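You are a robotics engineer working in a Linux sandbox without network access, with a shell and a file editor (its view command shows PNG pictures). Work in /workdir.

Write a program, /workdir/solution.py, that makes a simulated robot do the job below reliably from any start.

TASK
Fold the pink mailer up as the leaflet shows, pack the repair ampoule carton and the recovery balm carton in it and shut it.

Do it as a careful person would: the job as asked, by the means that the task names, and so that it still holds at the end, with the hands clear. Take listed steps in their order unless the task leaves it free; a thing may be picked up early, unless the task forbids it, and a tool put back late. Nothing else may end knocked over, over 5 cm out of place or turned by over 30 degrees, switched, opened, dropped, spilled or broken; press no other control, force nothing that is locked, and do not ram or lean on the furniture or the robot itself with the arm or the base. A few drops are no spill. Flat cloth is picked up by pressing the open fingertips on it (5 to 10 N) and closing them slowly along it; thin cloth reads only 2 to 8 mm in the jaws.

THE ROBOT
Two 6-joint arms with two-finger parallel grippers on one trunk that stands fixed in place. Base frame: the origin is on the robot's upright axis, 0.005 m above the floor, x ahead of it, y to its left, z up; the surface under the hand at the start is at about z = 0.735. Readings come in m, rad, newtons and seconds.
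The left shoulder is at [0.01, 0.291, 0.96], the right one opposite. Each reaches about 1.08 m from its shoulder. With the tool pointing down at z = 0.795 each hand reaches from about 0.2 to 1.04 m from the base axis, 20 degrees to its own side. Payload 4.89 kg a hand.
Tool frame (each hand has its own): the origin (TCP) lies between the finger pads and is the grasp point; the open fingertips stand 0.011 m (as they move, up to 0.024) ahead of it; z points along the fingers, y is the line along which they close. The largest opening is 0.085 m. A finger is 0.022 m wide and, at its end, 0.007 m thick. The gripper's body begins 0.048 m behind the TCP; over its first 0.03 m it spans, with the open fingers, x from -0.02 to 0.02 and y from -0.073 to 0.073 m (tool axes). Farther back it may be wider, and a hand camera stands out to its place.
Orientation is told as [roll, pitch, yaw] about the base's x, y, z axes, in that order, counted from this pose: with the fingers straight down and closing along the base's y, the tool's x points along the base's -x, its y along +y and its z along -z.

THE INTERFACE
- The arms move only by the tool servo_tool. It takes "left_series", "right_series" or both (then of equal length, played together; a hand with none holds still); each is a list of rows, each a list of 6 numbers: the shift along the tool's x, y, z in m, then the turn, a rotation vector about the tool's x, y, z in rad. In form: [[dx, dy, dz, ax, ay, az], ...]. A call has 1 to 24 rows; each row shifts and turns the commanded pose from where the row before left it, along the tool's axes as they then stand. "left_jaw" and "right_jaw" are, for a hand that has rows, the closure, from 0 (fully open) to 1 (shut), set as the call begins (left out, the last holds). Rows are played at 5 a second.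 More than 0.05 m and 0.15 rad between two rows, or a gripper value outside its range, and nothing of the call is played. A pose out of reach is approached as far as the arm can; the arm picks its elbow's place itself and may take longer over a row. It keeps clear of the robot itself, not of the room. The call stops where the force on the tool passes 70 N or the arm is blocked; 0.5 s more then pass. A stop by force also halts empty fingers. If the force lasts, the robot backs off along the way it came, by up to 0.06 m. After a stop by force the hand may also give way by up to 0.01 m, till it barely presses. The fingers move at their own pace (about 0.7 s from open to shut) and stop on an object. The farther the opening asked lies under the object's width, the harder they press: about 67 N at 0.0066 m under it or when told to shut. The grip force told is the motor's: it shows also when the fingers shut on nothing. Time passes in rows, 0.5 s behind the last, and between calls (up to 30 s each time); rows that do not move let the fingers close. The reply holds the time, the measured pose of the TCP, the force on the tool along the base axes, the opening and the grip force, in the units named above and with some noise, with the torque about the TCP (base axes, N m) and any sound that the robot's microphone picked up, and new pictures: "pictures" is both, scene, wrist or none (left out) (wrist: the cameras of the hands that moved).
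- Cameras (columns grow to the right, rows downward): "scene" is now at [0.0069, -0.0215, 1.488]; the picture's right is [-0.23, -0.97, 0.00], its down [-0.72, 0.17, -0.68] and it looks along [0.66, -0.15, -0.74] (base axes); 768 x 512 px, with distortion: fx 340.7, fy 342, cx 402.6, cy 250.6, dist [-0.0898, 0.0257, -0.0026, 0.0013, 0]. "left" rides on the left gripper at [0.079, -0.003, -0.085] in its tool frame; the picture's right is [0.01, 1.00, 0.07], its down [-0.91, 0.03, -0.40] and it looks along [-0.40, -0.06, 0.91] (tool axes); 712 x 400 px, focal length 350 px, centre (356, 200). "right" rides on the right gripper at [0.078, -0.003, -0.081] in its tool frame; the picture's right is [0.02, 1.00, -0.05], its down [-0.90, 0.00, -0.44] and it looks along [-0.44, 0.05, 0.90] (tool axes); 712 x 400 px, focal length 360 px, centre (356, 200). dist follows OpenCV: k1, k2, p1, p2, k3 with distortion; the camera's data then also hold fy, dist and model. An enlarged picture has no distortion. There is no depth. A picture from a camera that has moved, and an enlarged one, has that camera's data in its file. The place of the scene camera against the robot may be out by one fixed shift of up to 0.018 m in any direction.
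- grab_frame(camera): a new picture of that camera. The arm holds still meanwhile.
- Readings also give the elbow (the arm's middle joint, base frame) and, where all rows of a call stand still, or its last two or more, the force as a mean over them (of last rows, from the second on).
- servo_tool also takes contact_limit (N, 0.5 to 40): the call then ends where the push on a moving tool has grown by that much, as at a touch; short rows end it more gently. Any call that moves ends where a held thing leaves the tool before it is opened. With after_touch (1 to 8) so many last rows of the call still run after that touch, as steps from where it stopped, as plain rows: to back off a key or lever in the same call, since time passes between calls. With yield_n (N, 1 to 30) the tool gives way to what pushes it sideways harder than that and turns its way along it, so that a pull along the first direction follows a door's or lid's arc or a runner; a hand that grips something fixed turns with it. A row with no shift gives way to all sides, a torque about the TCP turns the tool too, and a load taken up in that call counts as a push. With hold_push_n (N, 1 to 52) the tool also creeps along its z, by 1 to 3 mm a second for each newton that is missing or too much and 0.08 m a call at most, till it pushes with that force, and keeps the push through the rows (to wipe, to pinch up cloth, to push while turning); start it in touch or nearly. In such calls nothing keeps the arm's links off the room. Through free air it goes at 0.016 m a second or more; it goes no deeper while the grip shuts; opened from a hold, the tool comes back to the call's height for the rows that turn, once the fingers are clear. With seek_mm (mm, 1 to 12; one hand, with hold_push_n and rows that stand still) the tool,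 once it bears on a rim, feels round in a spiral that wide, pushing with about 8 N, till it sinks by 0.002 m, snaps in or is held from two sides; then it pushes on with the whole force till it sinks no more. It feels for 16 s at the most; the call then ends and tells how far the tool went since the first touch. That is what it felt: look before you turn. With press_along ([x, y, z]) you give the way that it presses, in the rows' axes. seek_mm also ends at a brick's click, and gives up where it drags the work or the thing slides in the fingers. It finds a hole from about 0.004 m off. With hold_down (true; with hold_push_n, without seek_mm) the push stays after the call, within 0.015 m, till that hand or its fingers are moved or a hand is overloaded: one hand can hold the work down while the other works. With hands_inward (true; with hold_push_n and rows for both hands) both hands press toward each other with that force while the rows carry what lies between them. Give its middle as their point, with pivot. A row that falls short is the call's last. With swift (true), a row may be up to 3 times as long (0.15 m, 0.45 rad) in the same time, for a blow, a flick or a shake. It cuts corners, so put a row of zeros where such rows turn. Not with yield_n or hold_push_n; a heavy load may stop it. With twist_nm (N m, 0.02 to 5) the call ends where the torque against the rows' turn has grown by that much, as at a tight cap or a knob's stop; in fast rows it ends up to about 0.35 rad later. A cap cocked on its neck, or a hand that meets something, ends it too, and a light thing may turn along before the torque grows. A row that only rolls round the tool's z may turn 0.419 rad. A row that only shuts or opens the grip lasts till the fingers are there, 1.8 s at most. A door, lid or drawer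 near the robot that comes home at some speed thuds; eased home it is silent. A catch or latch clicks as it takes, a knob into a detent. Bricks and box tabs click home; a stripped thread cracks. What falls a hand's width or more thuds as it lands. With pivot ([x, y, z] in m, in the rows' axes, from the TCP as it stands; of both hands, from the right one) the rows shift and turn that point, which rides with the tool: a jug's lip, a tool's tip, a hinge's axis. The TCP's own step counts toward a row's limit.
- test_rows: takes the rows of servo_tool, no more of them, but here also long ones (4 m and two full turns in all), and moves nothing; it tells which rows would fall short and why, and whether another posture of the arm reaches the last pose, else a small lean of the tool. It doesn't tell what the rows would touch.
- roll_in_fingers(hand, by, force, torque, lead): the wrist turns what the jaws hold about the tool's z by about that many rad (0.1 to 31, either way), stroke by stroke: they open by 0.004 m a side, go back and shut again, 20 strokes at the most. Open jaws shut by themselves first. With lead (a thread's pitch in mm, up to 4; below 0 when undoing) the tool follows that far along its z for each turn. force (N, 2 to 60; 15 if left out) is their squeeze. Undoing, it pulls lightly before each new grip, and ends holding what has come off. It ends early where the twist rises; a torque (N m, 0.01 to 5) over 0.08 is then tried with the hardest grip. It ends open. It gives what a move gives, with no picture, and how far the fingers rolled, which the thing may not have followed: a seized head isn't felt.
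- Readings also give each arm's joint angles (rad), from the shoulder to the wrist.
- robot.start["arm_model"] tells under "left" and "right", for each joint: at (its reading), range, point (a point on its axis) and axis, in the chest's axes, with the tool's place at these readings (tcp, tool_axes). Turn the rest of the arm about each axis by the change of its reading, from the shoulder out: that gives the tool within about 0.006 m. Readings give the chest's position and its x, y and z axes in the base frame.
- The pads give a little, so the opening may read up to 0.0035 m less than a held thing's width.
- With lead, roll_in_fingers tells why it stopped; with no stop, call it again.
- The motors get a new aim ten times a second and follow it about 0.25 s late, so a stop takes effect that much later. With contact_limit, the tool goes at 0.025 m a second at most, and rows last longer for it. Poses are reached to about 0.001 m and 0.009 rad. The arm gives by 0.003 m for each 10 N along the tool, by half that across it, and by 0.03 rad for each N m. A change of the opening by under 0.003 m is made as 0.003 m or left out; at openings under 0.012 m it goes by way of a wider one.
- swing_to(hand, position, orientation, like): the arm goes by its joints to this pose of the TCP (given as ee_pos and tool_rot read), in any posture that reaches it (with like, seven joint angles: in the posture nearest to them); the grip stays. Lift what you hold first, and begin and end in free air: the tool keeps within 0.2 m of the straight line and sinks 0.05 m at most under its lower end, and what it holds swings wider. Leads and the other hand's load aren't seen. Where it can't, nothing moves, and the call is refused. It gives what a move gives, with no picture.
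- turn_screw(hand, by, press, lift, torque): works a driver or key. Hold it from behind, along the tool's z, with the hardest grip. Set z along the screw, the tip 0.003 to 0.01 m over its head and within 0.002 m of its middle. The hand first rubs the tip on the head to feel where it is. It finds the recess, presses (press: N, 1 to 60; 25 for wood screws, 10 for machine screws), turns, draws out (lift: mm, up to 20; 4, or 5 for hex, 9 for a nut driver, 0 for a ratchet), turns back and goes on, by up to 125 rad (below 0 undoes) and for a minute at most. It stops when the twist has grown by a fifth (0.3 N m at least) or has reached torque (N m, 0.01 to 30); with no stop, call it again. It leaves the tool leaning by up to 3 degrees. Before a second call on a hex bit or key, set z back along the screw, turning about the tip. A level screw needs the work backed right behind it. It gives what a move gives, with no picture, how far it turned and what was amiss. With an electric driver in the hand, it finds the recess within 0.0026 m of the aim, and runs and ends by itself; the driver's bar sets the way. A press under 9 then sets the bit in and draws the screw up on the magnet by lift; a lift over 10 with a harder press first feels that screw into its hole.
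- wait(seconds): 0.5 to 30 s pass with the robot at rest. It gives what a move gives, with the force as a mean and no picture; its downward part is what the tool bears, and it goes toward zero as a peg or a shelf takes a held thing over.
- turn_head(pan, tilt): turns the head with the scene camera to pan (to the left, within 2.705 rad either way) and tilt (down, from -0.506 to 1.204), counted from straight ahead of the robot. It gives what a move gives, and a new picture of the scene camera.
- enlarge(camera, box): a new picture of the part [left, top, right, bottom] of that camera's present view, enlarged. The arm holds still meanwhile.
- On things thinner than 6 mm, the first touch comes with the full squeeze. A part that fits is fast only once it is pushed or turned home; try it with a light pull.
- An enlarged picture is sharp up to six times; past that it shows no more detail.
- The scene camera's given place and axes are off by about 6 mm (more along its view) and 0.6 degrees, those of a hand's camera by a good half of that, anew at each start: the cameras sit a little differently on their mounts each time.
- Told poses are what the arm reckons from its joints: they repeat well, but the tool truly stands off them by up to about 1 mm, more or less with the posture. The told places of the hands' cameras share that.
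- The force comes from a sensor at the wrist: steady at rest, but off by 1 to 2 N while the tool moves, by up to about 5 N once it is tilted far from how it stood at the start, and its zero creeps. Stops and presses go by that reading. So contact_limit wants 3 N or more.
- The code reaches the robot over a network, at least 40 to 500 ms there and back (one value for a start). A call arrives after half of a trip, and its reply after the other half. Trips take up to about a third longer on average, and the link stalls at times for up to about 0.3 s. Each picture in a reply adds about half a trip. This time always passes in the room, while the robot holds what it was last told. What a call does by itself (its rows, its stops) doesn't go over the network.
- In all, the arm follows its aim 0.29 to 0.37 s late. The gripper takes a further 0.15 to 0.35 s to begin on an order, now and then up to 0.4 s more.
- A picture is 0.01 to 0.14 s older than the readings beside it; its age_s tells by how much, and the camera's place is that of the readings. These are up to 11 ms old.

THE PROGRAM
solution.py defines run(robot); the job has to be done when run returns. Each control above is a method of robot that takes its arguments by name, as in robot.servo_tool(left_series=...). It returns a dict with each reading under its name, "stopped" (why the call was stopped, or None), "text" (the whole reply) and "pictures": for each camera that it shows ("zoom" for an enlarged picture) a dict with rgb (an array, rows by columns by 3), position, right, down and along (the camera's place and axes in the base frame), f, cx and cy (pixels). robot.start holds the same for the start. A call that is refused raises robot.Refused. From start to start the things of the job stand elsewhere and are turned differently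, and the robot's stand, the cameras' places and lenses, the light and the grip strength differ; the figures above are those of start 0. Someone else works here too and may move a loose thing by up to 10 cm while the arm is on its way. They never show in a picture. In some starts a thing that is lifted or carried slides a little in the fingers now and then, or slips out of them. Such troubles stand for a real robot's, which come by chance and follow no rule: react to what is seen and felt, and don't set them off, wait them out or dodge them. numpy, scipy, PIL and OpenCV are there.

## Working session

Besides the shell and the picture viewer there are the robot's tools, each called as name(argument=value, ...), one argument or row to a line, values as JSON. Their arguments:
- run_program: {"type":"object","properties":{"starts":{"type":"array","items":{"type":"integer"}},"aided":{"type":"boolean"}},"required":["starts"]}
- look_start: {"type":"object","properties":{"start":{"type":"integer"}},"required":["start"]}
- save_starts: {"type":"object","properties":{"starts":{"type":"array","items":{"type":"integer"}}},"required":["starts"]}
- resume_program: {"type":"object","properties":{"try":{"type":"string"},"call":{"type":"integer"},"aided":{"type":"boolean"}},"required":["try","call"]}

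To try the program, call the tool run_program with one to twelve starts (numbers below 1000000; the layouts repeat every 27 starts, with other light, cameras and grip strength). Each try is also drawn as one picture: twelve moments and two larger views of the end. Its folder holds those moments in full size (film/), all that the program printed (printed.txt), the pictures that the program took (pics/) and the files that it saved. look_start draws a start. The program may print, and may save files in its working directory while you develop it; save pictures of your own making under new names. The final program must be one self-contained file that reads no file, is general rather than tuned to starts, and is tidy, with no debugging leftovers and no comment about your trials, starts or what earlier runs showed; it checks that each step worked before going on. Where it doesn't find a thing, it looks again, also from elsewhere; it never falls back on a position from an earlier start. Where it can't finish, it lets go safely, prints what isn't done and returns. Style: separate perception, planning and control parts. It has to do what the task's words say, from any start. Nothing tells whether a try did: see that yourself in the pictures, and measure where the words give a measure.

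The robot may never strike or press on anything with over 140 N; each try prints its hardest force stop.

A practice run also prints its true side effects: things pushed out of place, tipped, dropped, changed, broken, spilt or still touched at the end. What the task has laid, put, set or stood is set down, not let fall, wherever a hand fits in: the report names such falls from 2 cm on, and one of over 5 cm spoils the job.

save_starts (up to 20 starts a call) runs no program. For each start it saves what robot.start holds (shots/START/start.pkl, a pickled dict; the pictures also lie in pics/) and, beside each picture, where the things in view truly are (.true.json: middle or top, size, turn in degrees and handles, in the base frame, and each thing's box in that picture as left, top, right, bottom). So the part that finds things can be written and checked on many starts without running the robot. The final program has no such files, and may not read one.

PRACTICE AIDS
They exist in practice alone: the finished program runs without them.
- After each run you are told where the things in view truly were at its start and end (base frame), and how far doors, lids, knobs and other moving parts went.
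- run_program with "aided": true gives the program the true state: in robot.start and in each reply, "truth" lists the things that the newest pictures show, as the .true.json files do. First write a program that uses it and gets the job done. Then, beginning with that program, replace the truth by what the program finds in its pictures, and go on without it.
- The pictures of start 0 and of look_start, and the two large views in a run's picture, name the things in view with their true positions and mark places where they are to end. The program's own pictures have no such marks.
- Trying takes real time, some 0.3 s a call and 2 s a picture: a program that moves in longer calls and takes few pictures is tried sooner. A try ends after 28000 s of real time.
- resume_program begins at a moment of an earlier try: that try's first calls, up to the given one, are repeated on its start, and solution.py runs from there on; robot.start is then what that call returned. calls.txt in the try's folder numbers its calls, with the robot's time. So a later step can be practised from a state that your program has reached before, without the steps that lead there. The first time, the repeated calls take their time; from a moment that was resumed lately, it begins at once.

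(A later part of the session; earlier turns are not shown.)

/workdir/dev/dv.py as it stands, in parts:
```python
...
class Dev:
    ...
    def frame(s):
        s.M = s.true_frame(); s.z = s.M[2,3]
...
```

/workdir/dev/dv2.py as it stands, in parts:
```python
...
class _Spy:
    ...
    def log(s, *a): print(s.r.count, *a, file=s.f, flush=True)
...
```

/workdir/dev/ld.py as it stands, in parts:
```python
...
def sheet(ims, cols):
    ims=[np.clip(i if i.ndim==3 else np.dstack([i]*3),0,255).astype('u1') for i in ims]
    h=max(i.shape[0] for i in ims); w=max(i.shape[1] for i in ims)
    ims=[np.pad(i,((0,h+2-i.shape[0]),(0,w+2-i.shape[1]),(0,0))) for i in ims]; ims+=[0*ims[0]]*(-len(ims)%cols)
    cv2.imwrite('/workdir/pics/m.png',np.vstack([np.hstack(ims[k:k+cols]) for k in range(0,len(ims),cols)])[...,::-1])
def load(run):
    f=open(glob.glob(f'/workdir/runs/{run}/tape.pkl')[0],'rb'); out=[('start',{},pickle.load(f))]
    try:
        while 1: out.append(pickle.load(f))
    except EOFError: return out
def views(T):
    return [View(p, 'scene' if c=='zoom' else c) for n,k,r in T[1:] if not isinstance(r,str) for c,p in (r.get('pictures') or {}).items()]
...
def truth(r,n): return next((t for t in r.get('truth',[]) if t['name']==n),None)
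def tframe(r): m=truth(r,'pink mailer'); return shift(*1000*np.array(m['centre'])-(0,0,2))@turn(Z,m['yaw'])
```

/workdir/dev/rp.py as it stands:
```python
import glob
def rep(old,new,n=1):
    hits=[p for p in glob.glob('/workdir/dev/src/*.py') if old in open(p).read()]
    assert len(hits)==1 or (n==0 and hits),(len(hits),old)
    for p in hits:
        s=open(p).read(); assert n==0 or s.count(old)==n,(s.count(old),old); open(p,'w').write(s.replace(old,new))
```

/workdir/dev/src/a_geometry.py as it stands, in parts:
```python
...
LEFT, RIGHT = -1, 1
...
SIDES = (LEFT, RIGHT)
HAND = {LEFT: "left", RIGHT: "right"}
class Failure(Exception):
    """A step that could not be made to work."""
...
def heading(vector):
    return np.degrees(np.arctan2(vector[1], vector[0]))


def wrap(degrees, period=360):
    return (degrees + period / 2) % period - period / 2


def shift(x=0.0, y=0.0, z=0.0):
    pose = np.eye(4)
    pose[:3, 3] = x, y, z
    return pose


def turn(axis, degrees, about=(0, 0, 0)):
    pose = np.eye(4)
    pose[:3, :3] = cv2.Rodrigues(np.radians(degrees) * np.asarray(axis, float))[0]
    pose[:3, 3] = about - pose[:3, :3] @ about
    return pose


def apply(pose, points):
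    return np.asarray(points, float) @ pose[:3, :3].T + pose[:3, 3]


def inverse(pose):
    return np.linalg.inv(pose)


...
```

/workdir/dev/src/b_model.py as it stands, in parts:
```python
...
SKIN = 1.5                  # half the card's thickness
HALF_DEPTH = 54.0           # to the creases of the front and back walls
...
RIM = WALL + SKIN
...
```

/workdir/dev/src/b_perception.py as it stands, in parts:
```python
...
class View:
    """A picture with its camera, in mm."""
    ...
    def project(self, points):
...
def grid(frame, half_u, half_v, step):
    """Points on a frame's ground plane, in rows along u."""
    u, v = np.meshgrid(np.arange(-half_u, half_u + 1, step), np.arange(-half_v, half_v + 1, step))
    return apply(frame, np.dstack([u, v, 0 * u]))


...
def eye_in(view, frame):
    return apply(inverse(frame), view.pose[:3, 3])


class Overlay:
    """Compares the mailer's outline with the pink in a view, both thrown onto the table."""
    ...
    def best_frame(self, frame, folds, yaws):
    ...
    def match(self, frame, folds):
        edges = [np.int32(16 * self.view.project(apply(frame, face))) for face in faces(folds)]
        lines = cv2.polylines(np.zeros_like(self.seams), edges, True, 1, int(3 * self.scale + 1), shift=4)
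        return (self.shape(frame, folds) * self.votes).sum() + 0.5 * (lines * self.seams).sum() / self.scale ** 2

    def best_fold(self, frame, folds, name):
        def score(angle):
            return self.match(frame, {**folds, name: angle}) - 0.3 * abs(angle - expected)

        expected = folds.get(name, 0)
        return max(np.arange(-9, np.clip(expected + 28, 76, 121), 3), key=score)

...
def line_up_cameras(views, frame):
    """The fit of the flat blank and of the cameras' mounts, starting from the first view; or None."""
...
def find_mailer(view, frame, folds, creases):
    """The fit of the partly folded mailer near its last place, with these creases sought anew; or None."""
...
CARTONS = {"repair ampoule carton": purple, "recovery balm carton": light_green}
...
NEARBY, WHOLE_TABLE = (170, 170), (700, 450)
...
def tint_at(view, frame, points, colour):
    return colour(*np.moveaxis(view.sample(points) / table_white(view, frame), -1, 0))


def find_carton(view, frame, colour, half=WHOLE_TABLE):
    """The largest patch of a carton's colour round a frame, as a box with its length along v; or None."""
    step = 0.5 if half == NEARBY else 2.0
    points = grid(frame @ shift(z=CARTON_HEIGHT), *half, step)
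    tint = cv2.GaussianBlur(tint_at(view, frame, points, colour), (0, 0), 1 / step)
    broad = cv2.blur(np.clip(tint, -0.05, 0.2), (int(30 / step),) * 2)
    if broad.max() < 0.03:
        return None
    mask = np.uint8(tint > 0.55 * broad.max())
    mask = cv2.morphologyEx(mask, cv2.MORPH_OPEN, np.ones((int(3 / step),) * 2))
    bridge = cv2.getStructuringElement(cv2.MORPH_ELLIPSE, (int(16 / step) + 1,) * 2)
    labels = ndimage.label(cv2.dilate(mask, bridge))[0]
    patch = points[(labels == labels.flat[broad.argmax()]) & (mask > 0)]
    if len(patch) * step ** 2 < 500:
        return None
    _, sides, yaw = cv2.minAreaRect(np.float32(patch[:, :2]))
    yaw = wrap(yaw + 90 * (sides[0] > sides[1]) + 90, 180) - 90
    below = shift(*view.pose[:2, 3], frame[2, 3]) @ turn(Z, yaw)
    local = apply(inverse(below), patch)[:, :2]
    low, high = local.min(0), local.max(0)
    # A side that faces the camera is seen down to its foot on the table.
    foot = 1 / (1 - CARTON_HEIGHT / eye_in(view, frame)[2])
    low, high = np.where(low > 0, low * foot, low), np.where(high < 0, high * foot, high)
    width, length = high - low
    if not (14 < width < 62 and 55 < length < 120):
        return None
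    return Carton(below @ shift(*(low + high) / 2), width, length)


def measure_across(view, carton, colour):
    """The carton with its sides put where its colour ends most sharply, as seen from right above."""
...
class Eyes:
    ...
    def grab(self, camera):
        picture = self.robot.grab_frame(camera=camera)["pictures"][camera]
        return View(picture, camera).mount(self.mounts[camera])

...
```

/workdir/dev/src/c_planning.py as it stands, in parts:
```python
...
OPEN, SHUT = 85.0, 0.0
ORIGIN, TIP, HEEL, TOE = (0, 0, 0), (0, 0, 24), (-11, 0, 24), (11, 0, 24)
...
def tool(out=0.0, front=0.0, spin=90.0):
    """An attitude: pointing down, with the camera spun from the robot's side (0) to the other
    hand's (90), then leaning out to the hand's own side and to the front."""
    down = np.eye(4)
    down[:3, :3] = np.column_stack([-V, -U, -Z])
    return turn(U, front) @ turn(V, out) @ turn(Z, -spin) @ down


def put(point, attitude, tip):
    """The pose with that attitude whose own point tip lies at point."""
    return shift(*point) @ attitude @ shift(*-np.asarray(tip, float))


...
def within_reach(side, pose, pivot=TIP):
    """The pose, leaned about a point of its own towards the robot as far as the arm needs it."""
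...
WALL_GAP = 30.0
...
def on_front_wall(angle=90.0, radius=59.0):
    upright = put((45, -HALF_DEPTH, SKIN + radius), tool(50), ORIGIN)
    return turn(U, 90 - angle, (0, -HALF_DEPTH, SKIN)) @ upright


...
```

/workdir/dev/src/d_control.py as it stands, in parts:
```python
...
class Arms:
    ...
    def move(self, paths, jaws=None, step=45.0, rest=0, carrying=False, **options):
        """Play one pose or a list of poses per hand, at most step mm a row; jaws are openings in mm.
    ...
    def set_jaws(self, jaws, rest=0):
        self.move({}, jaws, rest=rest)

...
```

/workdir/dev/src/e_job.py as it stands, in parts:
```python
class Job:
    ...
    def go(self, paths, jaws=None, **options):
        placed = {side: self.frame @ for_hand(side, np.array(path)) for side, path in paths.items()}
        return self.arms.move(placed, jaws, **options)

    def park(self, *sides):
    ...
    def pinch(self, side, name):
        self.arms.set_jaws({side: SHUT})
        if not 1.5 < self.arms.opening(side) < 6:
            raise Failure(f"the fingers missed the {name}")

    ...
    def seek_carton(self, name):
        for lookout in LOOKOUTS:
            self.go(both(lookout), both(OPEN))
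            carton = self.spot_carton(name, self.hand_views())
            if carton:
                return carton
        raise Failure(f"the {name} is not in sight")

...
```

View /workdir/pics/m.png

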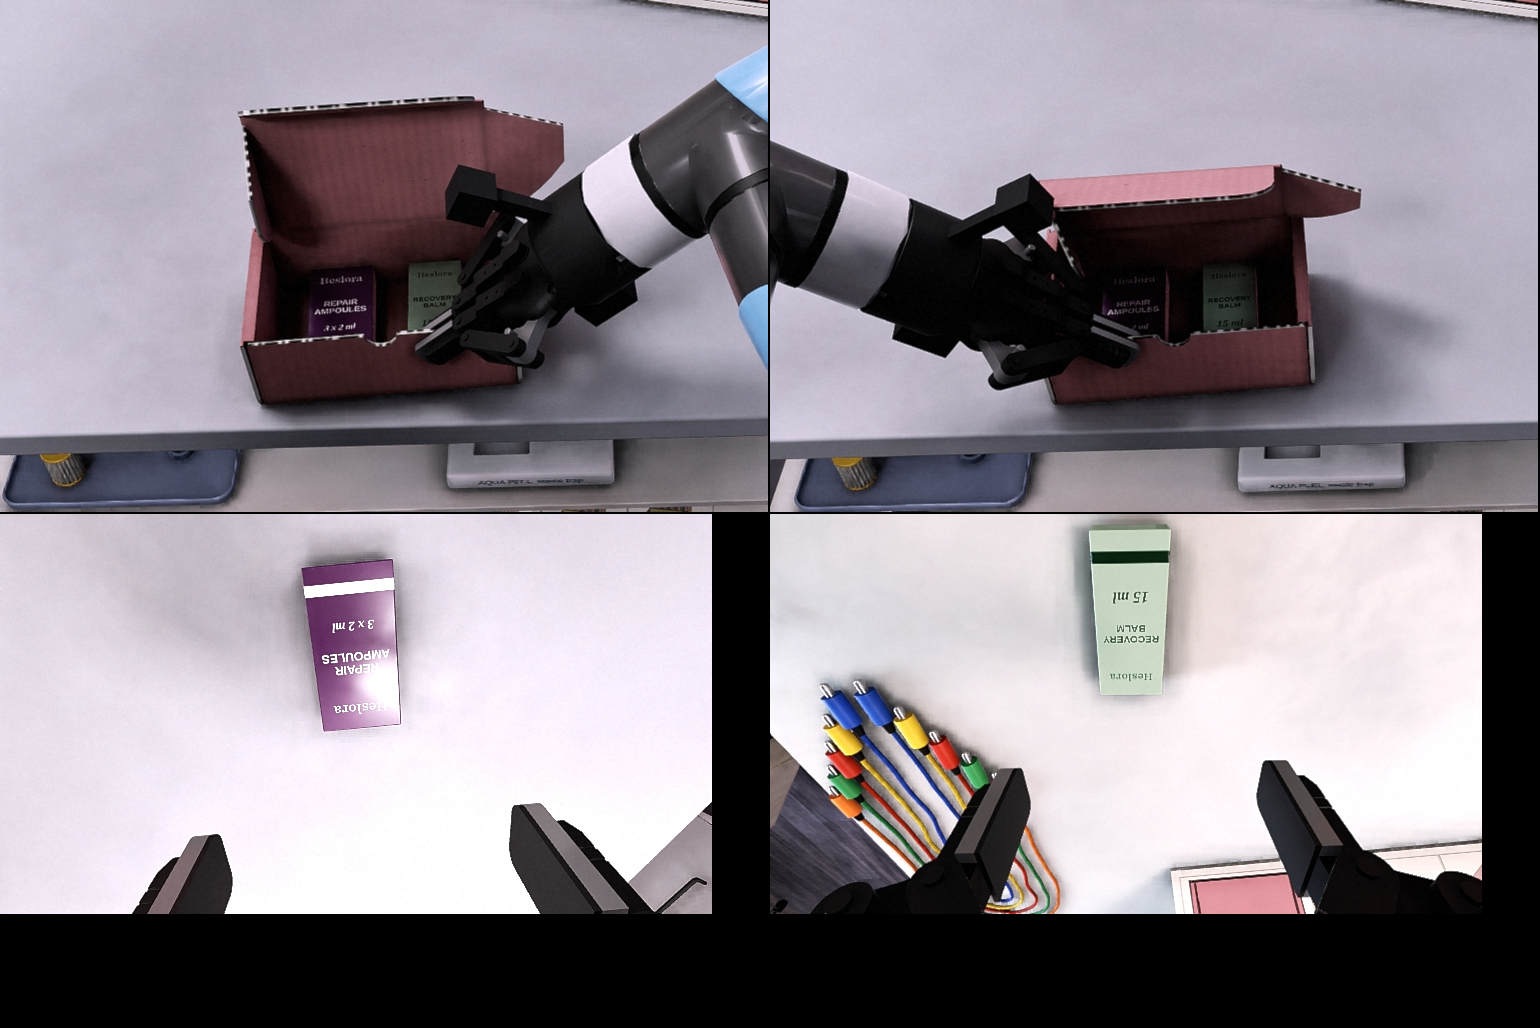

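```bash
cd /workdir/dev; cat > cds.py <<'E'
# build dataset of hand views with true cartons
from ld import *
import os
D=[]
for d in sorted(glob.glob('/workdir/runs/0[5-9]*')):
    run=os.path.basename(d)
    try: T=load(run)
    except Exception: continue
    if len(T)<16: continue
    try: F=tframe(next(r for n,k,r in T if truth(r,'pink mailer'))); fit=line_up_cameras(views(T[:16])[1:6],F)
    except Exception as e: continue
    if not fit: continue
    last={}
    for i,(n,k,r) in enumerate(T):
        if isinstance(r,str): continue
        if truth(r,'pink mailer'): F=tframe(r)
        for nm in CARTONS:
            if truth(r,nm): last[nm]=truth(r,nm)
        if n=='grab_frame' and k['camera']!='scene' and i>13:
            key=(run.split('_')[1],round(r['time_s'],2))
            if any(e[0]==key for e in D): continue
            D.append((key,run,i,r['pictures'][k['camera']],k['camera'],fit.mounts[k['camera']],F,dict(last),r[k['camera']+'_width']))
pickle.dump(D,open('/tmp/cds.pkl','wb')); print(len(D))
E
cat > cev.py <<'E'
from ld import *
D=pickle.load(open('/tmp/cds.pkl','rb')); far=[]; near=[]
for key,run,i,pic,cam,mount,F,last,w in D:
    v=View(pic,cam).mount(mount)
    if w<0.08: continue
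    for nm,t in last.items():
        c=1000*np.array(t['centre']); size=1000*np.array(t['size']); C=shift(c[0],c[1],F[2,3])@turn(Z,t['yaw']); e=eye_in(v,C); loc=apply(inverse(F),c)
        if abs(loc[0])<95 and abs(loc[1])<60: continue
        px=v.project(apply(C,[(x*size[0]/2,y*size[1]/2,19) for x in SIDES for y in SIDES])); inside=(px>0).all() and (px<(712,400)).all()
        if e[2]<250 and abs(e[0])<25 and inside:
            f=find_carton(v,C,CARTONS[nm],NEARBY)
            if not f: print('NEAR none',run,i,nm); continue
            m=measure_across(v,f,CARTONS[nm]); E=inverse(C)@m.frame; row=[E[0,3],E[1,3],wrap(heading(E[:,0]),180),m.width-size[0],m.length-size[1],f.width-size[0],size[0],size[1],'balm' in nm]; near.append(row)
            if abs(row[0])>2.5 or abs(row[1])>3.5 or abs(row[2])>2.5 or abs(row[3])>1.6 or abs(row[4])>4: print('near',run,i,nm,np.round(row[:6],1))
        elif e[2]>=250:
            f=find_carton(v,F@shift(y=100),CARTONS[nm])
            if f:
                err=np.linalg.norm(f.frame[:2,3]-c[:2]); far.append(err)
                if err>15: print('far off',run,i,nm,round(err),inside,round(f.width),round(f.length))
            elif inside and np.linalg.norm(e)<480: print('far none',run,i,nm,e.round())
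near=np.array(near); print(len(far),np.median(far),len(near))
for b in (0,1): N=near[near[:,-1]==b]; print(N.mean(0),N.std(0),N.min(0)[6:8],N.max(0)[6:8])
E
python3 cds.py; python3 cev.py; cat gr.py | head -30
```

```text
import sys
from ld import *
for run in sys.argv[1:]:
    T=load(run); print('==',run); L={int(l.split()[0]):l.split()[1] for l in open(f'/workdir/runs/{run}/log.txt') if ':' in l.split()[1]}
    for i,(n,k,r) in enumerate(T):
        if L.get(i,'').startswith(('grip_g','pack','pick_up')):
            h='left' if 'left_series' in k else 'right'
            j=k.get(h+'_jaw'); a='' if j is None else '%.1f>'%(85*(1-j))
            if L[i].startswith('grip_g'):
                if r[h+'_grasp_force']>1 or 'crack' in r['text']: print(f"{i}:{a}{1000*r[h+'_width']:.1f}/{r[h+'_grasp_force']:.1f}"+('CRACK' if 'crack' in r['text'] else ''),end=' ')
            elif L[i].startswith('pack'): print(f"| {L[i][4:]} {1000*r[h+'_width']:.1f}/{r[h+'_grasp_force']:.1f} z{r[h+'_force'][2]:.1f}"+('CRACK' if 'crack' in r['text'] else ''),end=' ')
            elif j: print(f"\n{i} {h} est {85*(1-j)-24:.1f} z{r[h+'_force'][2]:.1f}",end=' ')
    print()Traceback (most recent call last):
  File "/workdir/dev/cds.py", line 20, in <module>
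    key=(run.split('_')[1],round(r['time_s'],2))
                                 ~^^^^^^^^^^
KeyError: 'time_s'
Traceback (most recent call last):
  File "/workdir/dev/cev.py", line 2, in <module>
    D=pickle.load(open('/tmp/cds.pkl','rb')); far=[]; near=[]
                  ~~~~^^^^^^^^^^^^^^^^^^^^^
FileNotFoundError: [Errno 2] No such file or directory: '/tmp/cds.pkl'
```

```bash
cd /workdir/dev; sed -i "s/key=(run.split('_')\[1\],round(r\['time_s'\],2))/key=int(np.asarray(r['pictures'][k['camera']]['rgb']).sum())/" cds.py; python3 cds.py; python3 cev.py; python3 gr.py 067_start38 | tail -3
```

```text
192 left est 10.6 z-0.2 
204 left est 10.6 z-0.1 
216 left est 44.6 z-0.4 221:41.7>44.1/13.2 | :15 41.2/0.0 z0.1 Traceback (most recent call last):
  File "/workdir/dev/cds.py", line 22, in <module>
    D.append((key,run,i,r['pictures'][k['camera']],k['camera'],fit.mounts[k['camera']],F,dict(last),r[k['camera']+'_width']))
                                                                                                    ~^^^^^^^^^^^^^^^^^^^^^^
KeyError: 'left_width'
Traceback (most recent call last):
  File "/workdir/dev/cev.py", line 2, in <module>
    D=pickle.load(open('/tmp/cds.pkl','rb')); far=[]; near=[]
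                  ~~~~^^^^^^^^^^^^^^^^^^^^^
FileNotFoundError: [Errno 2] No such file or directory: '/tmp/cds.pkl'
```

```bash
cd /workdir/dev; sed -i "s/,r\[k\['camera'\]+'_width'\]))/,rd[k['camera']+'_width']))/; s/        if isinstance(r,str): continue/        if isinstance(r,str): continue\n        if 'left_width' in r: rd=r/" cds.py; python3 cds.py; python3 cev.py
```

```text
486
far off 050_start11 15 repair ampoule carton 15 True 23 55
far none 050_start2 175 recovery balm carton [ -22. -300.  279.]
far none 050_start2 207 recovery balm carton [ -24. -300.  279.]
far off 057_start1 165 repair ampoule carton 20 True 24 94
far off 057_start2 174 recovery balm carton 16 True 20 81
far off 060_start9 14 recovery balm carton 415 False 19 66
far off 060_start9 194 recovery balm carton 16 True 38 58
far off 060_start9 217 recovery balm carton 16 True 38 58
far off 061_start7 177 repair ampoule carton 23 True 18 63
far off 061_start9 14 recovery balm carton 415 False 20 66
far none 061_start9 166 recovery balm carton [-143. -202.  281.]
far none 061_start9 186 recovery balm carton [-143. -200.  281.]
far off 064_start30 14 recovery balm carton 33 False 19 73
far off 064_start31 194 recovery balm carton 420 False 17 58
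far off 066_start30 14 recovery balm carton 33 False 21 77
far none 067_start29 172 recovery balm carton [  -6. -316.  287.]
far off 067_start29 192 recovery balm carton 21 True 16 67
far off 067_start36 173 repair ampoule carton 435 True 54 99
far none 067_start37 15 recovery balm carton [ -36. -197.  280.]
far off 067_start37 177 recovery balm carton 17 True 34 98
near 067_start38 179 repair ampoule carton [ 16.   -0.1  -1.1 -33.4  -0.8  -0.7]
near 067_start38 191 repair ampoule carton [ 16.2  -0.   -0.9 -33.4  -0.9  -0.9]
near 067_start38 203 repair ampoule carton [ 16.   -0.2  -1.5 -33.2  -0.5  -0.8]
NEAR none 067_start57 201 recovery balm carton
NEAR none 067_start57 210 recovery balm carton
NEAR none 067_start57 219 recovery balm carton
NEAR none 067_start57 228 recovery balm carton
208 2.866249116622278 90
[ 1.19  0.91 -0.14 -2.5  -1.76 -1.07 46.67 91.47  0.  ] [3.86 0.7  0.4  7.89 0.75 0.54 2.3  4.39 0.  ] [43. 84.] [49. 96.]
[ 0.19  0.43 -0.2  -0.23 -0.93 -0.64 40.66 96.17  1.  ] [0.49 0.6  0.44 0.48 0.49 0.45 1.69 4.05 0.  ] [38. 90.] [ 42. 101.]
```

```bash
cd /workdir/dev; cat > cv.py <<'E'
from ld import *
import sys
D=pickle.load(open('/tmp/cds.pkl','rb')); ims=[]
for a in sys.argv[1:]:
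    r,n,k=a.split(':'); nm=list(CARTONS)[int(k)]
    for key,run,i,pic,cam,mount,F,last,w in D:
        if run==r and i==int(n):
            v=View(pic,cam).mount(mount); f=find_carton(v,F@shift(y=100),CARTONS[nm]); im=np.ascontiguousarray(v.rgb.astype('u1'))
            if f: cv2.polylines(im,[v.project(apply(f.frame,[(x*f.width/2,y*f.length/2,19) for x,y in((1,1),(1,-1),(-1,-1),(-1,1))])).astype('i4')],True,(255,0,0),1)
            ims.append(im)
sheet(ims,2)
E
python3 cv.py 060_start9:14:1 064_start31:194:1 067_start36:173:0 061_start9:166:1 067_start37:15:1 067_start29:192:1
```

```text
(no output)
```

View /workdir/pics/m.png

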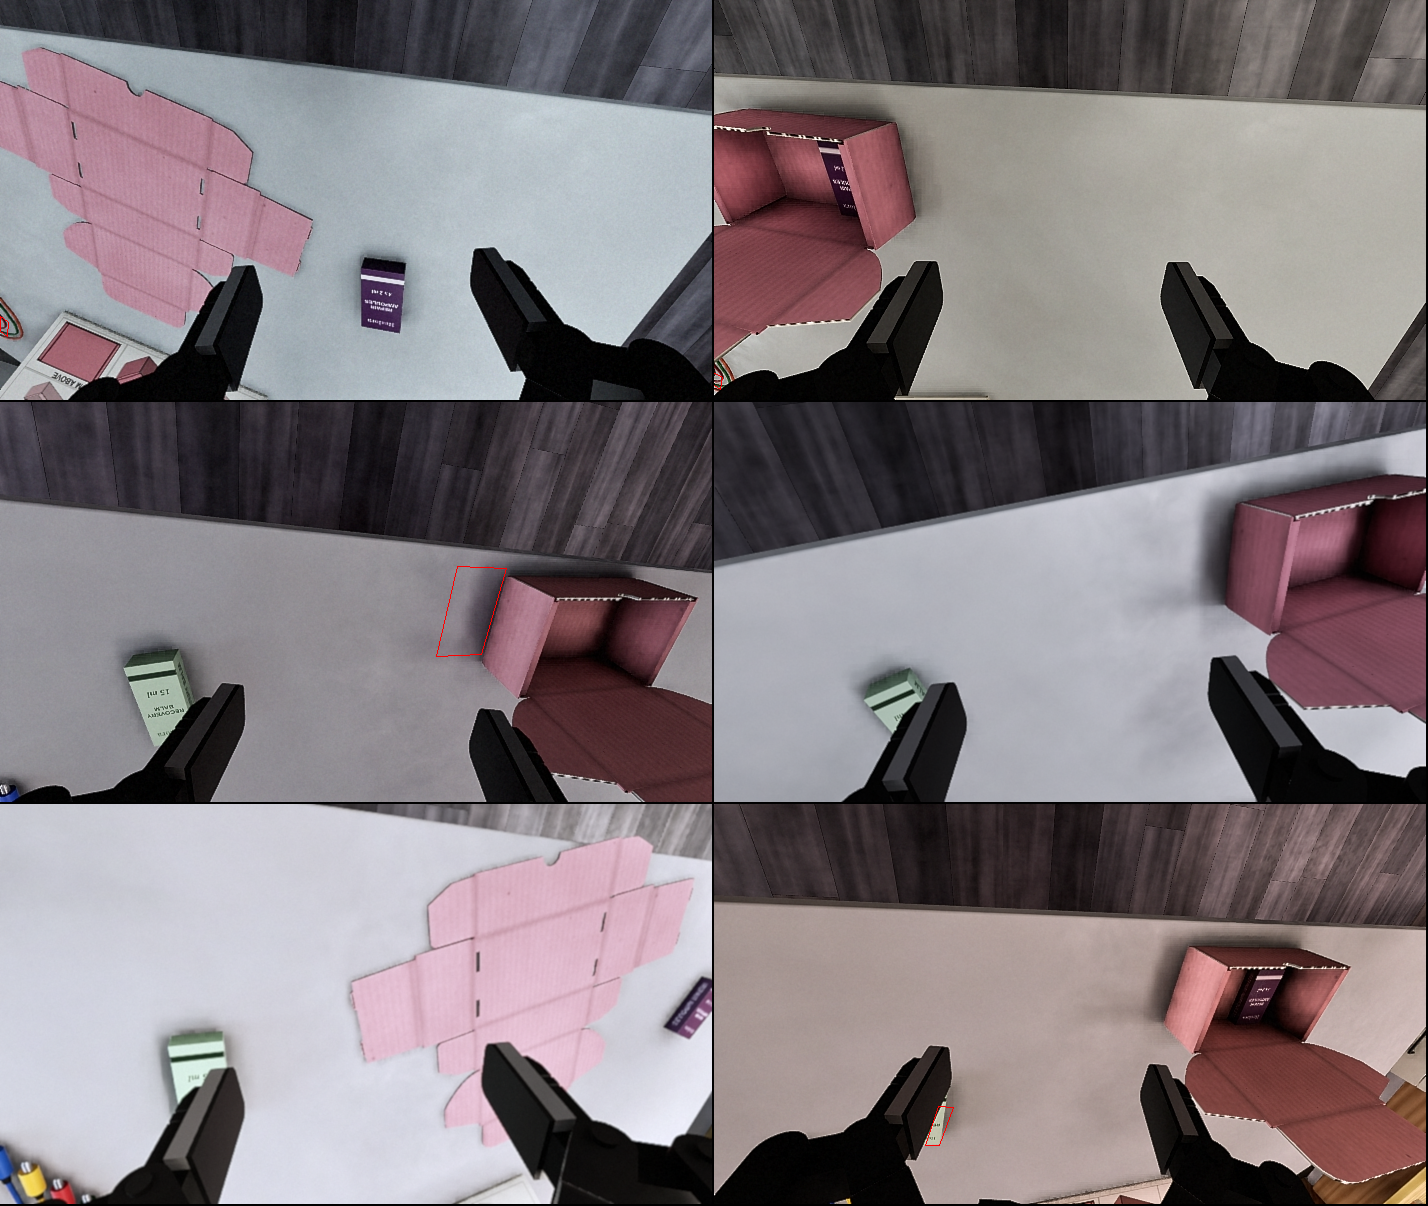

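```bash
cd /workdir/dev; cat > /tmp/p.py <<'E'
import sys; sys.path.insert(0,'/workdir/dev')
from rp import rep
rep("    return green - np.maximum(red, blue)\n","    return np.minimum(green - np.maximum(red, blue), red - 0.65 * green)\n")
rep('''    step, half = 0.2, carton.width / 2 + 6
''','''    step, half = 0.2, carton.width / 2 + 6
    rim = int(9 / step)
''')
rep('''    left, right = step * rise.argmax() - half, step * rise.argmin() - half
''','''    across = step * np.arange(len(rise)) - half
    left, right = across[:rim][rise[:rim].argmax()], across[-rim:][rise[-rim:].argmin()]
''')
E
python3 /tmp/p.py; python3 cev.py; cat > /tmp/a.py <<'E'
import sys; sys.path.insert(0,'/workdir/dev')
from ld import *
D=pickle.load(open('/tmp/cds.pkl','rb')); R={n:([],[]) for n in CARTONS}
for key,run,i,pic,cam,mount,F,last,w in D:
    v=View(pic,cam).mount(mount)
    if w<0.08: continue
    for nm,t in last.items():
        c=1000*np.array(t['centre']); fr=F@shift(y=100); pts=grid(fr@shift(z=19),*WHOLE_TABLE,2)
        b=cv2.blur(np.clip(cv2.GaussianBlur(tint_at(v,fr,pts,CARTONS[nm]),(0,0),.5),-.05,.2),(15,15)); d=np.linalg.norm(pts[...,:2]-c[:2],axis=-1)
        f=find_carton(v,fr,CARTONS[nm])
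        if f and np.linalg.norm(f.frame[:2,3]-c[:2])<8: R[nm][0].append(b[d<70].max())
        R[nm][1].append(b[d>90].max())
np.set_printoptions(precision=3)
for nm,(a,b) in R.items(): print(nm,'true',np.sort(a)[:10],np.median(a),'false',np.sort(b)[-10:])
E
python3 /tmp/a.py
```

```text
far off 050_start11 15 repair ampoule carton 15 True 23 55
far none 050_start2 175 recovery balm carton [ -22. -300.  279.]
far none 050_start2 207 recovery balm carton [ -24. -300.  279.]
far off 057_start1 165 repair ampoule carton 20 True 24 94
far off 057_start2 174 recovery balm carton 16 True 20 81
far off 060_start9 194 recovery balm carton 16 True 38 58
far off 060_start9 217 recovery balm carton 16 True 38 57
far off 061_start7 177 repair ampoule carton 23 True 18 63
far off 061_start7 214 recovery balm carton 28 False 14 90
far none 061_start9 166 recovery balm carton [-143. -202.  281.]
far none 061_start9 186 recovery balm carton [-143. -200.  281.]
far off 064_start30 14 recovery balm carton 33 False 21 82
far off 066_start30 14 recovery balm carton 32 False 22 84
far none 067_start29 172 recovery balm carton [  -6. -316.  287.]
far off 067_start29 192 recovery balm carton 21 True 16 67
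far off 067_start36 173 repair ampoule carton 435 True 54 99
far none 067_start37 15 recovery balm carton [ -36. -197.  280.]
far off 067_start37 177 recovery balm carton 17 True 34 98
206 3.20349875357295 94
[ 0.14  0.93 -0.14 -0.41 -1.76 -1.07 46.67 91.47  0.  ] [0.76 0.67 0.4  0.56 0.75 0.54 2.3  4.39 0.  ] [43. 84.] [49. 96.]
[ 0.23  0.57 -0.17 -0.28 -0.89 -0.64 40.78 96.42  1.  ] [0.51 0.7  0.45 0.48 0.52 0.53 1.66 3.95 0.  ] [38. 90.] [ 42. 101.]
repair ampoule carton true [0.04  0.04  0.061 0.062 0.064 0.069 0.08  0.081 0.085 0.089] 0.15364547 false [0.045 0.051 0.054 0.056 0.056 0.056 0.057 0.06  0.06  0.067]
recovery balm carton true [0.064 0.067 0.071 0.078 0.078 0.078 0.079 0.079 0.081 0.081] 0.11156537 false [0.041 0.042 0.042 0.043 0.044 0.046 0.048 0.058 0.06  0.062]
```

```bash
cd /workdir/dev; cat > /tmp/p.py <<'E'
import sys; sys.path.insert(0,'/workdir/dev')
from rp import rep
rep("    return np.minimum(red, blue) - green - 1.5 * np.maximum(red - blue, 0)\n","    return (np.minimum(red, blue) - green - 1.5 * np.maximum(red - blue, 0)) / (0.5 + 2 * green)\n")
E
python3 /tmp/p.py; cat >> /tmp/a.py <<'E'
E
sed -i 's/R\[nm\]\[1\].append(b\[d>90\].max())/R[nm][1].append(b[d>90].max())\n        if b[d>90].max()>0.044: k=np.where(d>90,b,-1).argmax(); print(run,i,nm,round(float(b.flat[k]),3),apply(inverse(F),pts.reshape(-1,3)[k]).round(),v.sample(pts).reshape(-1,3)[k].round())/' /tmp/a.py; python3 /tmp/a.py | tail -22;  python3 cev.py | tail -22
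```

```text
050_start4 231 recovery balm carton 0.048 [480. -78.  19.] [243. 254. 237.]
050_start4 238 recovery balm carton 0.058 [466. 136.  19.] [233. 249. 227.]
050_start4 242 recovery balm carton 0.06 [456. 132.  19.] [235. 251. 229.]
057_start4 233 recovery balm carton 0.062 [480. 162.  19.] [235. 251. 230.]
057_start5 254 recovery balm carton 0.046 [446. 550.  19.] [255. 242. 227.]
repair ampoule carton true [0.03  0.04  0.08  0.081 0.081 0.081 0.083 0.088 0.09  0.093] 0.14893587 false [0.031 0.031 0.031 0.031 0.032 0.032 0.033 0.034 0.034 0.036]
recovery balm carton true [0.064 0.067 0.071 0.078 0.078 0.078 0.079 0.079 0.081 0.081] 0.11156537 false [0.041 0.042 0.042 0.043 0.044 0.046 0.048 0.058 0.06  0.062]
near 057_start5 167 repair ampoule carton [ 1.2  1.2  0.  -2.  -2.5 -2. ]
near 057_start5 169 repair ampoule carton [ 1.1  1.4  0.  -2.2 -2.8 -2. ]
near 060_start5 163 repair ampoule carton [ 1.   1.2  0.  -2.  -2.5 -2. ]
far off 060_start6 14 repair ampoule carton 19 True 43 104
near 060_start8 168 repair ampoule carton [-0.2  0.7  0.5 -2.  -3.1 -2.9]
far off 060_start9 194 recovery balm carton 16 True 38 58
far off 060_start9 217 recovery balm carton 16 True 38 57
far off 061_start7 214 recovery balm carton 28 False 14 90
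far none 061_start9 166 recovery balm carton [-143. -202.  281.]
far none 061_start9 186 recovery balm carton [-143. -200.  281.]
far off 064_start30 14 recovery balm carton 33 False 21 82
far off 064_start30 172 repair ampoule carton 16 False 53 66
near 064_start32 169 repair ampoule carton [ 0.4  1.   0.  -2.  -2.  -2. ]
far off 066_start30 14 recovery balm carton 32 False 22 84
far none 067_start29 172 recovery balm carton [  -6. -316.  287.]
far off 067_start29 192 recovery balm carton 21 True 16 67
far off 067_start33 14 repair ampoule carton 24 True 44 90
far none 067_start37 15 recovery balm carton [ -36. -197.  280.]
far off 067_start37 177 recovery balm carton 17 True 34 98
214 2.661328331639231 94
[ 0.13  0.78 -0.19 -0.73 -2.02 -1.34 46.67 91.47  0.  ] [0.78 0.65 0.52 0.66 0.71 0.54 2.3  4.39 0.  ] [43. 84.] [49. 96.]
[ 0.23  0.57 -0.17 -0.28 -0.89 -0.64 40.78 96.42  1.  ] [0.51 0.7  0.45 0.48 0.52 0.53 1.66 3.95 0.  ] [38. 90.] [ 42. 101.]
```

```bash
cd /workdir/dev; cat > /tmp/p.py <<'E'
import sys; sys.path.insert(0,'/workdir/dev')
from rp import rep
rep("    return (np.minimum(red, blue) - green - 1.5 * np.maximum(red - blue, 0)) / (0.5 + 2 * green)\n","    return np.minimum(red, blue) - 1.07 * green - 1.5 * np.maximum(red - blue, 0)\n")
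E
python3 /tmp/p.py; python3 /tmp/a.py | tail -2;  python3 cev.py | grep -v "far.*balm"; python3 cv.py 057_start5:167:0 060_start8:168:0 064_start30:172:0 067_start33:14:0 >/dev/null
cat > /tmp/b.py <<'E'
import sys; sys.path.insert(0,'/workdir/dev')
from ld import *
import os
for d in sorted(glob.glob('/workdir/runs/06[047]*')):
    run=os.path.basename(d); T=load(run); out=[]
    L={int(l.split()[0]):l.split()[1] for l in open(d+'/log.txt')}
    idx=[i for i,(n,k,r) in enumerate(T) if n=='enlarge' and L.get(i-3,'').startswith('pack') and T[i-1][0]=='enlarge']
    if not idx: continue
    fit=line_up_cameras(views(T[:16])[1:6],tframe(T[0][2]))
    for i in idx:
        v=View(T[i][2]['pictures']['zoom'],'scene').mount(fit.mounts['scene']); F=tframe(T[i-2][2]); pts=grid(F@shift(z=19),80,50,2)
        out.append([int((cv2.blur(tint_at(v,F,pts,c),(3,3))>0.03).sum()) for c in CARTONS.values()])
    print(run,out)
E
python3 /tmp/b.py
```

```text
repair ampoule carton true [0.059 0.062 0.064 0.066 0.066 0.069 0.07  0.07  0.071 0.072] 0.13238661 false [0.014 0.014 0.014 0.014 0.014 0.015 0.015 0.016 0.016 0.018]
recovery balm carton true [0.064 0.067 0.071 0.078 0.078 0.078 0.079 0.079 0.081 0.081] 0.11156537 false [0.041 0.042 0.042 0.043 0.044 0.046 0.048 0.058 0.06  0.062]
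far none 050_start2 14 repair ampoule carton [  93. -167.  283.]
far off 057_start1 165 repair ampoule carton 20 True 23 93
far none 057_start2 14 repair ampoule carton [  94. -167.  283.]
far off 060_start6 14 repair ampoule carton 20 True 41 103
far off 061_start7 177 repair ampoule carton 22 True 18 63
far none 064_start29 14 repair ampoule carton [ 108. -158.  279.]
far none 066_start29 14 repair ampoule carton [ 108. -158.  279.]
far none 067_start29 14 repair ampoule carton [ 109. -158.  279.]
far none 067_start33 14 repair ampoule carton [ 170. -150.  281.]
197 2.9873025717770822 94
[ 0.08  0.81 -0.16 -0.28 -2.26 -1.59 46.67 91.47  0.  ] [0.79 0.66 0.45 0.59 0.67 0.49 2.3  4.39 0.  ] [43. 84.] [49. 96.]
[ 0.23  0.57 -0.17 -0.28 -0.89 -0.64 40.78 96.42  1.  ] [0.51 0.7  0.45 0.48 0.52 0.53 1.66 3.95 0.  ] [38. 90.] [ 42. 101.]
060_start4 [[504, 0], [492, 600]]
060_start5 [[462, 0], [471, 586]]
060_start6 [[499, 0], [486, 614]]
060_start8 [[215, 0], [204, 491]]
064_start27 [[588, 0], [585, 496]]
064_start28 [[478, 0], [458, 605]]
064_start30 [[596, 0], [586, 569]]
064_start31 [[384, 0], [381, 627]]
064_start32 [[293, 0], [291, 594]]
067_start29 [[229, 0], [235, 516]]
067_start33 [[475, 0], [467, 602]]
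067_start34 [[446, 0], [460, 544]]
067_start35 [[459, 0], [455, 599]]
067_start36 [[530, 0], [520, 496]]
067_start37 [[339, 0], [333, 562]]
067_start57 [[304, 0]]
```

```bash
cd /workdir/dev; sed -i 's/1.07 \* green/1.05 * green/' src/b_perception.py; sed -i 's/if broad.max() < 0.03:/if broad.max() < 0.025:/' src/b_perception.py; python3 /tmp/a.py | tail -2;  python3 cev.py | grep -v "far none.*balm"; python3 cv.py 057_start2:14:0 067_start29:14:0 060_start6:14:0 067_start33:14:0
```

```text
repair ampoule carton true [0.031 0.065 0.069 0.071 0.073 0.075 0.076 0.076 0.076 0.077] 0.13690825 false [0.018 0.018 0.018 0.019 0.019 0.019 0.02  0.02  0.021 0.023]
recovery balm carton true [0.064 0.067 0.071 0.078 0.078 0.078 0.079 0.079 0.081 0.081] 0.11156537 false [0.041 0.042 0.042 0.043 0.044 0.046 0.048 0.058 0.06  0.062]
far none 050_start2 14 repair ampoule carton [  93. -167.  283.]
far off 057_start1 165 repair ampoule carton 20 True 24 94
far none 057_start2 14 repair ampoule carton [  94. -167.  283.]
far off 057_start2 174 recovery balm carton 16 True 20 81
far off 060_start6 14 repair ampoule carton 20 True 42 104
far off 060_start9 194 recovery balm carton 16 True 38 58
far off 060_start9 217 recovery balm carton 16 True 38 57
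far off 061_start7 177 repair ampoule carton 22 True 19 62
far off 061_start7 214 recovery balm carton 28 False 14 90
far off 064_start30 14 recovery balm carton 33 False 21 82
far off 066_start30 14 recovery balm carton 32 False 22 84
far off 067_start29 192 recovery balm carton 21 True 16 67
far off 067_start33 14 repair ampoule carton 23 True 42 89
far off 067_start37 177 recovery balm carton 17 True 34 98
203 3.073718379356508 94
[ 0.09  0.83 -0.11 -0.3  -2.2  -1.43 46.67 91.47  0.  ] [0.78 0.67 0.38 0.57 0.69 0.51 2.3  4.39 0.  ] [43. 84.] [49. 96.]
[ 0.23  0.57 -0.17 -0.28 -0.89 -0.64 40.78 96.42  1.  ] [0.51 0.7  0.45 0.48 0.52 0.53 1.66 3.95 0.  ] [38. 90.] [ 42. 101.]
```

View /workdir/pics/m.png

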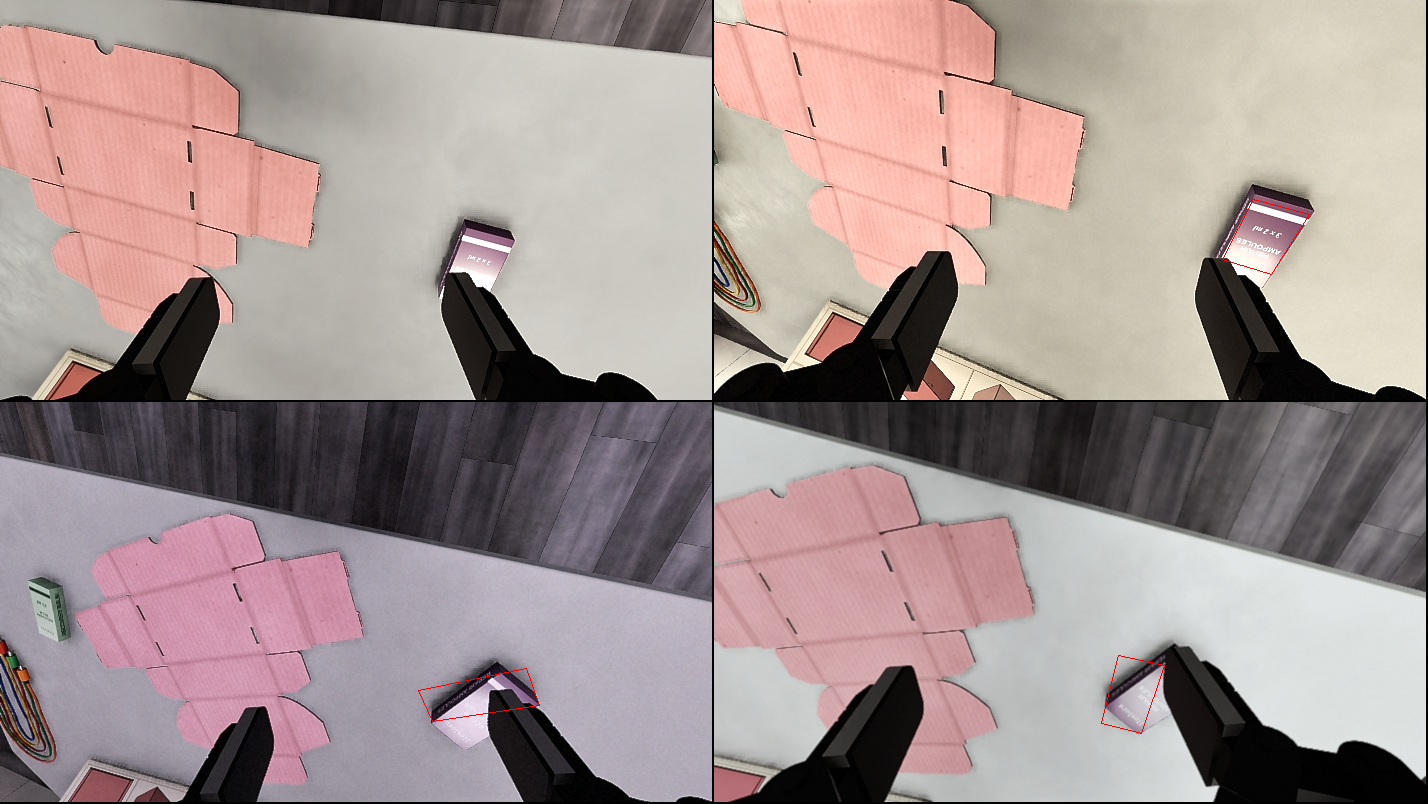

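```bash
cd /workdir/dev; cat > /tmp/p.py <<'E'
import sys; sys.path.insert(0,'/workdir/dev')
from rp import rep
rep('''def carton_view(side, carton):
    in_sight = (33, 0, 134)
    return inverse(carton.frame) @ within_reach(side, carton.frame @ put(ORIGIN, tool(spin=0), in_sight), in_sight)
''','''SLANTS = (0, 22, -15)       # of the line of sight, to get away from glare


def carton_view(side, carton, slant):
    in_sight = (33, 0, 134)
    above = put(ORIGIN, tool(front=slant, spin=0), in_sight)
    return inverse(carton.frame) @ within_reach(side, carton.frame @ above, in_sight)
''')
rep('''    def pick_up(self, name):
        carton = self.seek_carton(name)
        side = RIGHT if apply(inverse(self.frame), carton.frame[:3, 3])[0] > 0 else LEFT
        self.park(-side)
        for sighting in range(5):
            self.arms.move({side: carton.frame @ carton_view(side, carton)}, {side: OPEN})
            view = self.eyes.grab(HAND[side])
            before, carton = carton, find_carton(view, carton.frame, CARTONS[name], NEARBY)
            if not carton:
                raise Failure(f"the {name} is no longer where it was")
            if coincide(carton, before):
''','''    def look_closely(self, side, name, carton):
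        """A near view that shows the carton whole, and the carton as seen in it."""
        for slant in SLANTS:
            self.arms.move({side: carton.frame @ carton_view(side, carton, slant)}, {side: OPEN})
            view = self.eyes.grab(HAND[side])
            seen = find_carton(view, carton.frame, CARTONS[name], NEARBY)
            if seen and is_whole(seen):
                return view, seen
            carton = seen or carton
        raise Failure(f"the {name} is not to be seen where it was")

    def pick_up(self, name):
        carton = self.seek_carton(name)
        side = RIGHT if apply(inverse(self.frame), carton.frame[:3, 3])[0] > 0 else LEFT
        self.park(-side)
        for sighting in range(5):
            before = carton
            view, carton = self.look_closely(side, name, before)
            if coincide(carton, before):
''')
rep('''def coincide(carton, other):''','''def is_whole(carton):
    return 32 < carton.width < 55 and 77 < carton.length < 106


def coincide(carton, other):''')
rep('''        near = on_front_wall(angle, 100)
''','''        near = on_front_wall(angle) @ BACKED_OFF
''')
rep('''        self.go({side: on_front_wall(angle)}, step=15)
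        self.pinch(side, "front wall")
''','''        if not self.go({side: on_front_wall(angle)}, step=5, contact_limit=12):
            raise Failure("the fingers did not get round the front wall")
        self.pinch(side, "front wall")
''')
rep('''            self.arms.set_jaws({side: WALL_GAP})
            self.park(side)
''','''            self.arms.set_jaws({side: WALL_GAP})
            self.arms.move({side: self.arms.aim[side] @ BACKED_OFF}, step=25)
            self.park(side)
''')
rep('''def on_front_wall(angle=90.0, radius=59.0):
    upright = put((45, -HALF_DEPTH, SKIN + radius), tool(50), ORIGIN)
''','''def on_front_wall(angle):
    upright = put((45, -HALF_DEPTH, RIM - 4), tool(50), ORIGIN)
''')
rep('''WALL_GAP = 30.0
''','''WALL_GAP = 30.0
BACKED_OFF = shift(z=-64)   # coming and going along the fingers, the knuckles pass outside a folded wing
''')
rep("for attempt in range(4):","for attempt in range(5):")
E
python3 /tmp/p.py; grep -n "on_front_wall" src/*.py; for r in ../runs/064_start{27,28,30,31,32} ../runs/067_*; do echo $r $(grep -E "hold:(8|9)" $r/log.txt | tail -2 | cut -d' ' -f3-7 | tr '\n' ' '); done
```

```text
src/c_planning.py:150:def on_front_wall(angle):
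src/e_job.py:77:        near = on_front_wall(angle) @ BACKED_OFF
src/e_job.py:79:        if not self.go({side: on_front_wall(angle)}, step=5, contact_limit=12):
src/e_job.py:84:        if angle < 89 and not self.go({side: arc(on_front_wall, angle, 90, step=3)}, contact_limit=35):
src/e_job.py:238:        self.go({lifter: arc(on_front_wall, 90, 120, 90)})
../runs/064_start27 l0,-2,1 w31 @0,0,0 y0.7 l0,-2,0 w31 @0,0,0 y0.7
../runs/064_start28 l0,0,2 w30 @0,0,0 y0.1 l0,1,2 w30 @0,0,0 y0.4
../runs/064_start30 l-3,0,2 w30 @1,-1,0 y-0.0 l-2,0,2 w30 @1,-1,0 y-0.0
../runs/064_start31 l-1,1,-2 w30 @2,0,1 y0.3 l-1,1,-2 w30 @2,0,1 y0.3
../runs/064_start32 l1,-1,3 w30 @0,-1,0 y0.1 l1,-1,3 w30 @0,-1,0 y0.1
../runs/067_start29 l1,0,3 w31 @1,0,1 y0.1 l1,1,3 w31 @1,0,1 y0.1
../runs/067_start33 l0,-1,-1 w30 LWg=97 @-1,-1,0 y-0.3 l0,-1,-1 w30 LWg=94 @-1,-1,0 y-0.3
../runs/067_start34 l0,-1,1 w30 @0,1,0 y-0.4 l0,-2,1 w30 @0,1,0 y-0.1
../runs/067_start35 l1,-8,11 w30 r-4,7,2 w3 L=14 l1,-18,24 w30 r-3,14,0 w6 FW=84
../runs/067_start36 l-2,-2,5 w30 r-1,3,6 w3 l-1,-1,6 w30 r0,2,7 w3
../runs/067_start37 l-1,0,-1 w31 @1,-1,0 y0.1 l-1,0,-1 w31 @0,-1,0 y0.1
../runs/067_start38 l0,2,-1 w30 @0,1,0 y0.3 l0,2,-1 w30 @0,1,0 y0.2
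../runs/067_start57 l0,-1,0 w30 @-1,1,0 y-0.4 l-1,0,0 w30 @-1,1,0 y-0.4
```

```bash
cd /workdir/dev; cat > /tmp/a.py <<'E'
import sys; sys.path.insert(0,'/workdir/dev')
from ld import *
f=open('/workdir/runs/067_start35/looks.pkl','rb'); L=[]
while 1:
    try: L.append(pickle.load(f))
    except EOFError: break
for d,frame,folds,cr in L[-2:]:
    v=View.__new__(View); v.__dict__.update(d); v.rgb=v.rgb.astype('f4')
    for c in (cr,(*cr,'right wing'),(*cr,'lid','right wing')):
        fit=find_mailer(v,frame,folds,c)
        print(c,None if not fit else (fit.frame[:2,3].round(),round(heading(fit.frame[:,0])),{k:round(fit.folds[k]) for k in ('front','back','lid','tuck','right wing')},fit.misfit))
E
python3 /tmp/a.py
```

```text
('front', 'back') None
('front', 'back', 'right wing') None
('front', 'back', 'lid', 'right wing') None
('front', 'back') None
('front', 'back', 'right wing') None
('front', 'back', 'lid', 'right wing') None
```

```bash
cd /workdir/dev; cat >> /tmp/a.py <<'E'
o=Overlay(v,frame); T=load('067_start35'); Ft=tframe(T[-3][2]); print('true',Ft[:2,3],heading(Ft[:,0]))
for st in (folds,{**folds,'lid':20},{**folds,'back':0},{**folds,'front':0},{**folds,'lid':23,'tuck':38,'right wing':13}):
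    fr=o.best_frame(frame,st,range(-40,41,4)); print(fr[:2,3].round(),round(heading(fr[:,0])),round(o.match(fr,st)),[o.best_fold(fr,st,n) for n in ('front','back','lid','right wing')])
for c in (('right wing',),('lid','tuck','right wing')):
    fit=find_mailer(v,frame,{**folds,'lid':20},c); print(None if not fit else (fit.frame[:2,3].round(),round(heading(fit.frame[:,0])),{k:round(fit.folds[k]) for k in ('front','back','lid','tuck','right wing')},fit.misfit))
E
python3 /tmp/a.py | tail -8
```

```text
true [658. -61.] -102.0
[234. 460.] -104 0 [np.int64(90), np.int64(90), np.float64(0.0), np.int64(96)]
[655. -60.] -104 219 [np.int64(93), np.int64(93), np.int64(24), np.int64(96)]
[  80. -423.] -100 0 [np.int64(90), np.int64(0), np.float64(0.0), np.int64(96)]
[ 164. -425.] -140 0 [np.int64(0), np.int64(90), np.float64(0.0), np.int64(96)]
[659. -61.] -104 297 [np.int64(90), np.int64(90), np.int64(27), np.int64(15)]
None
None
```

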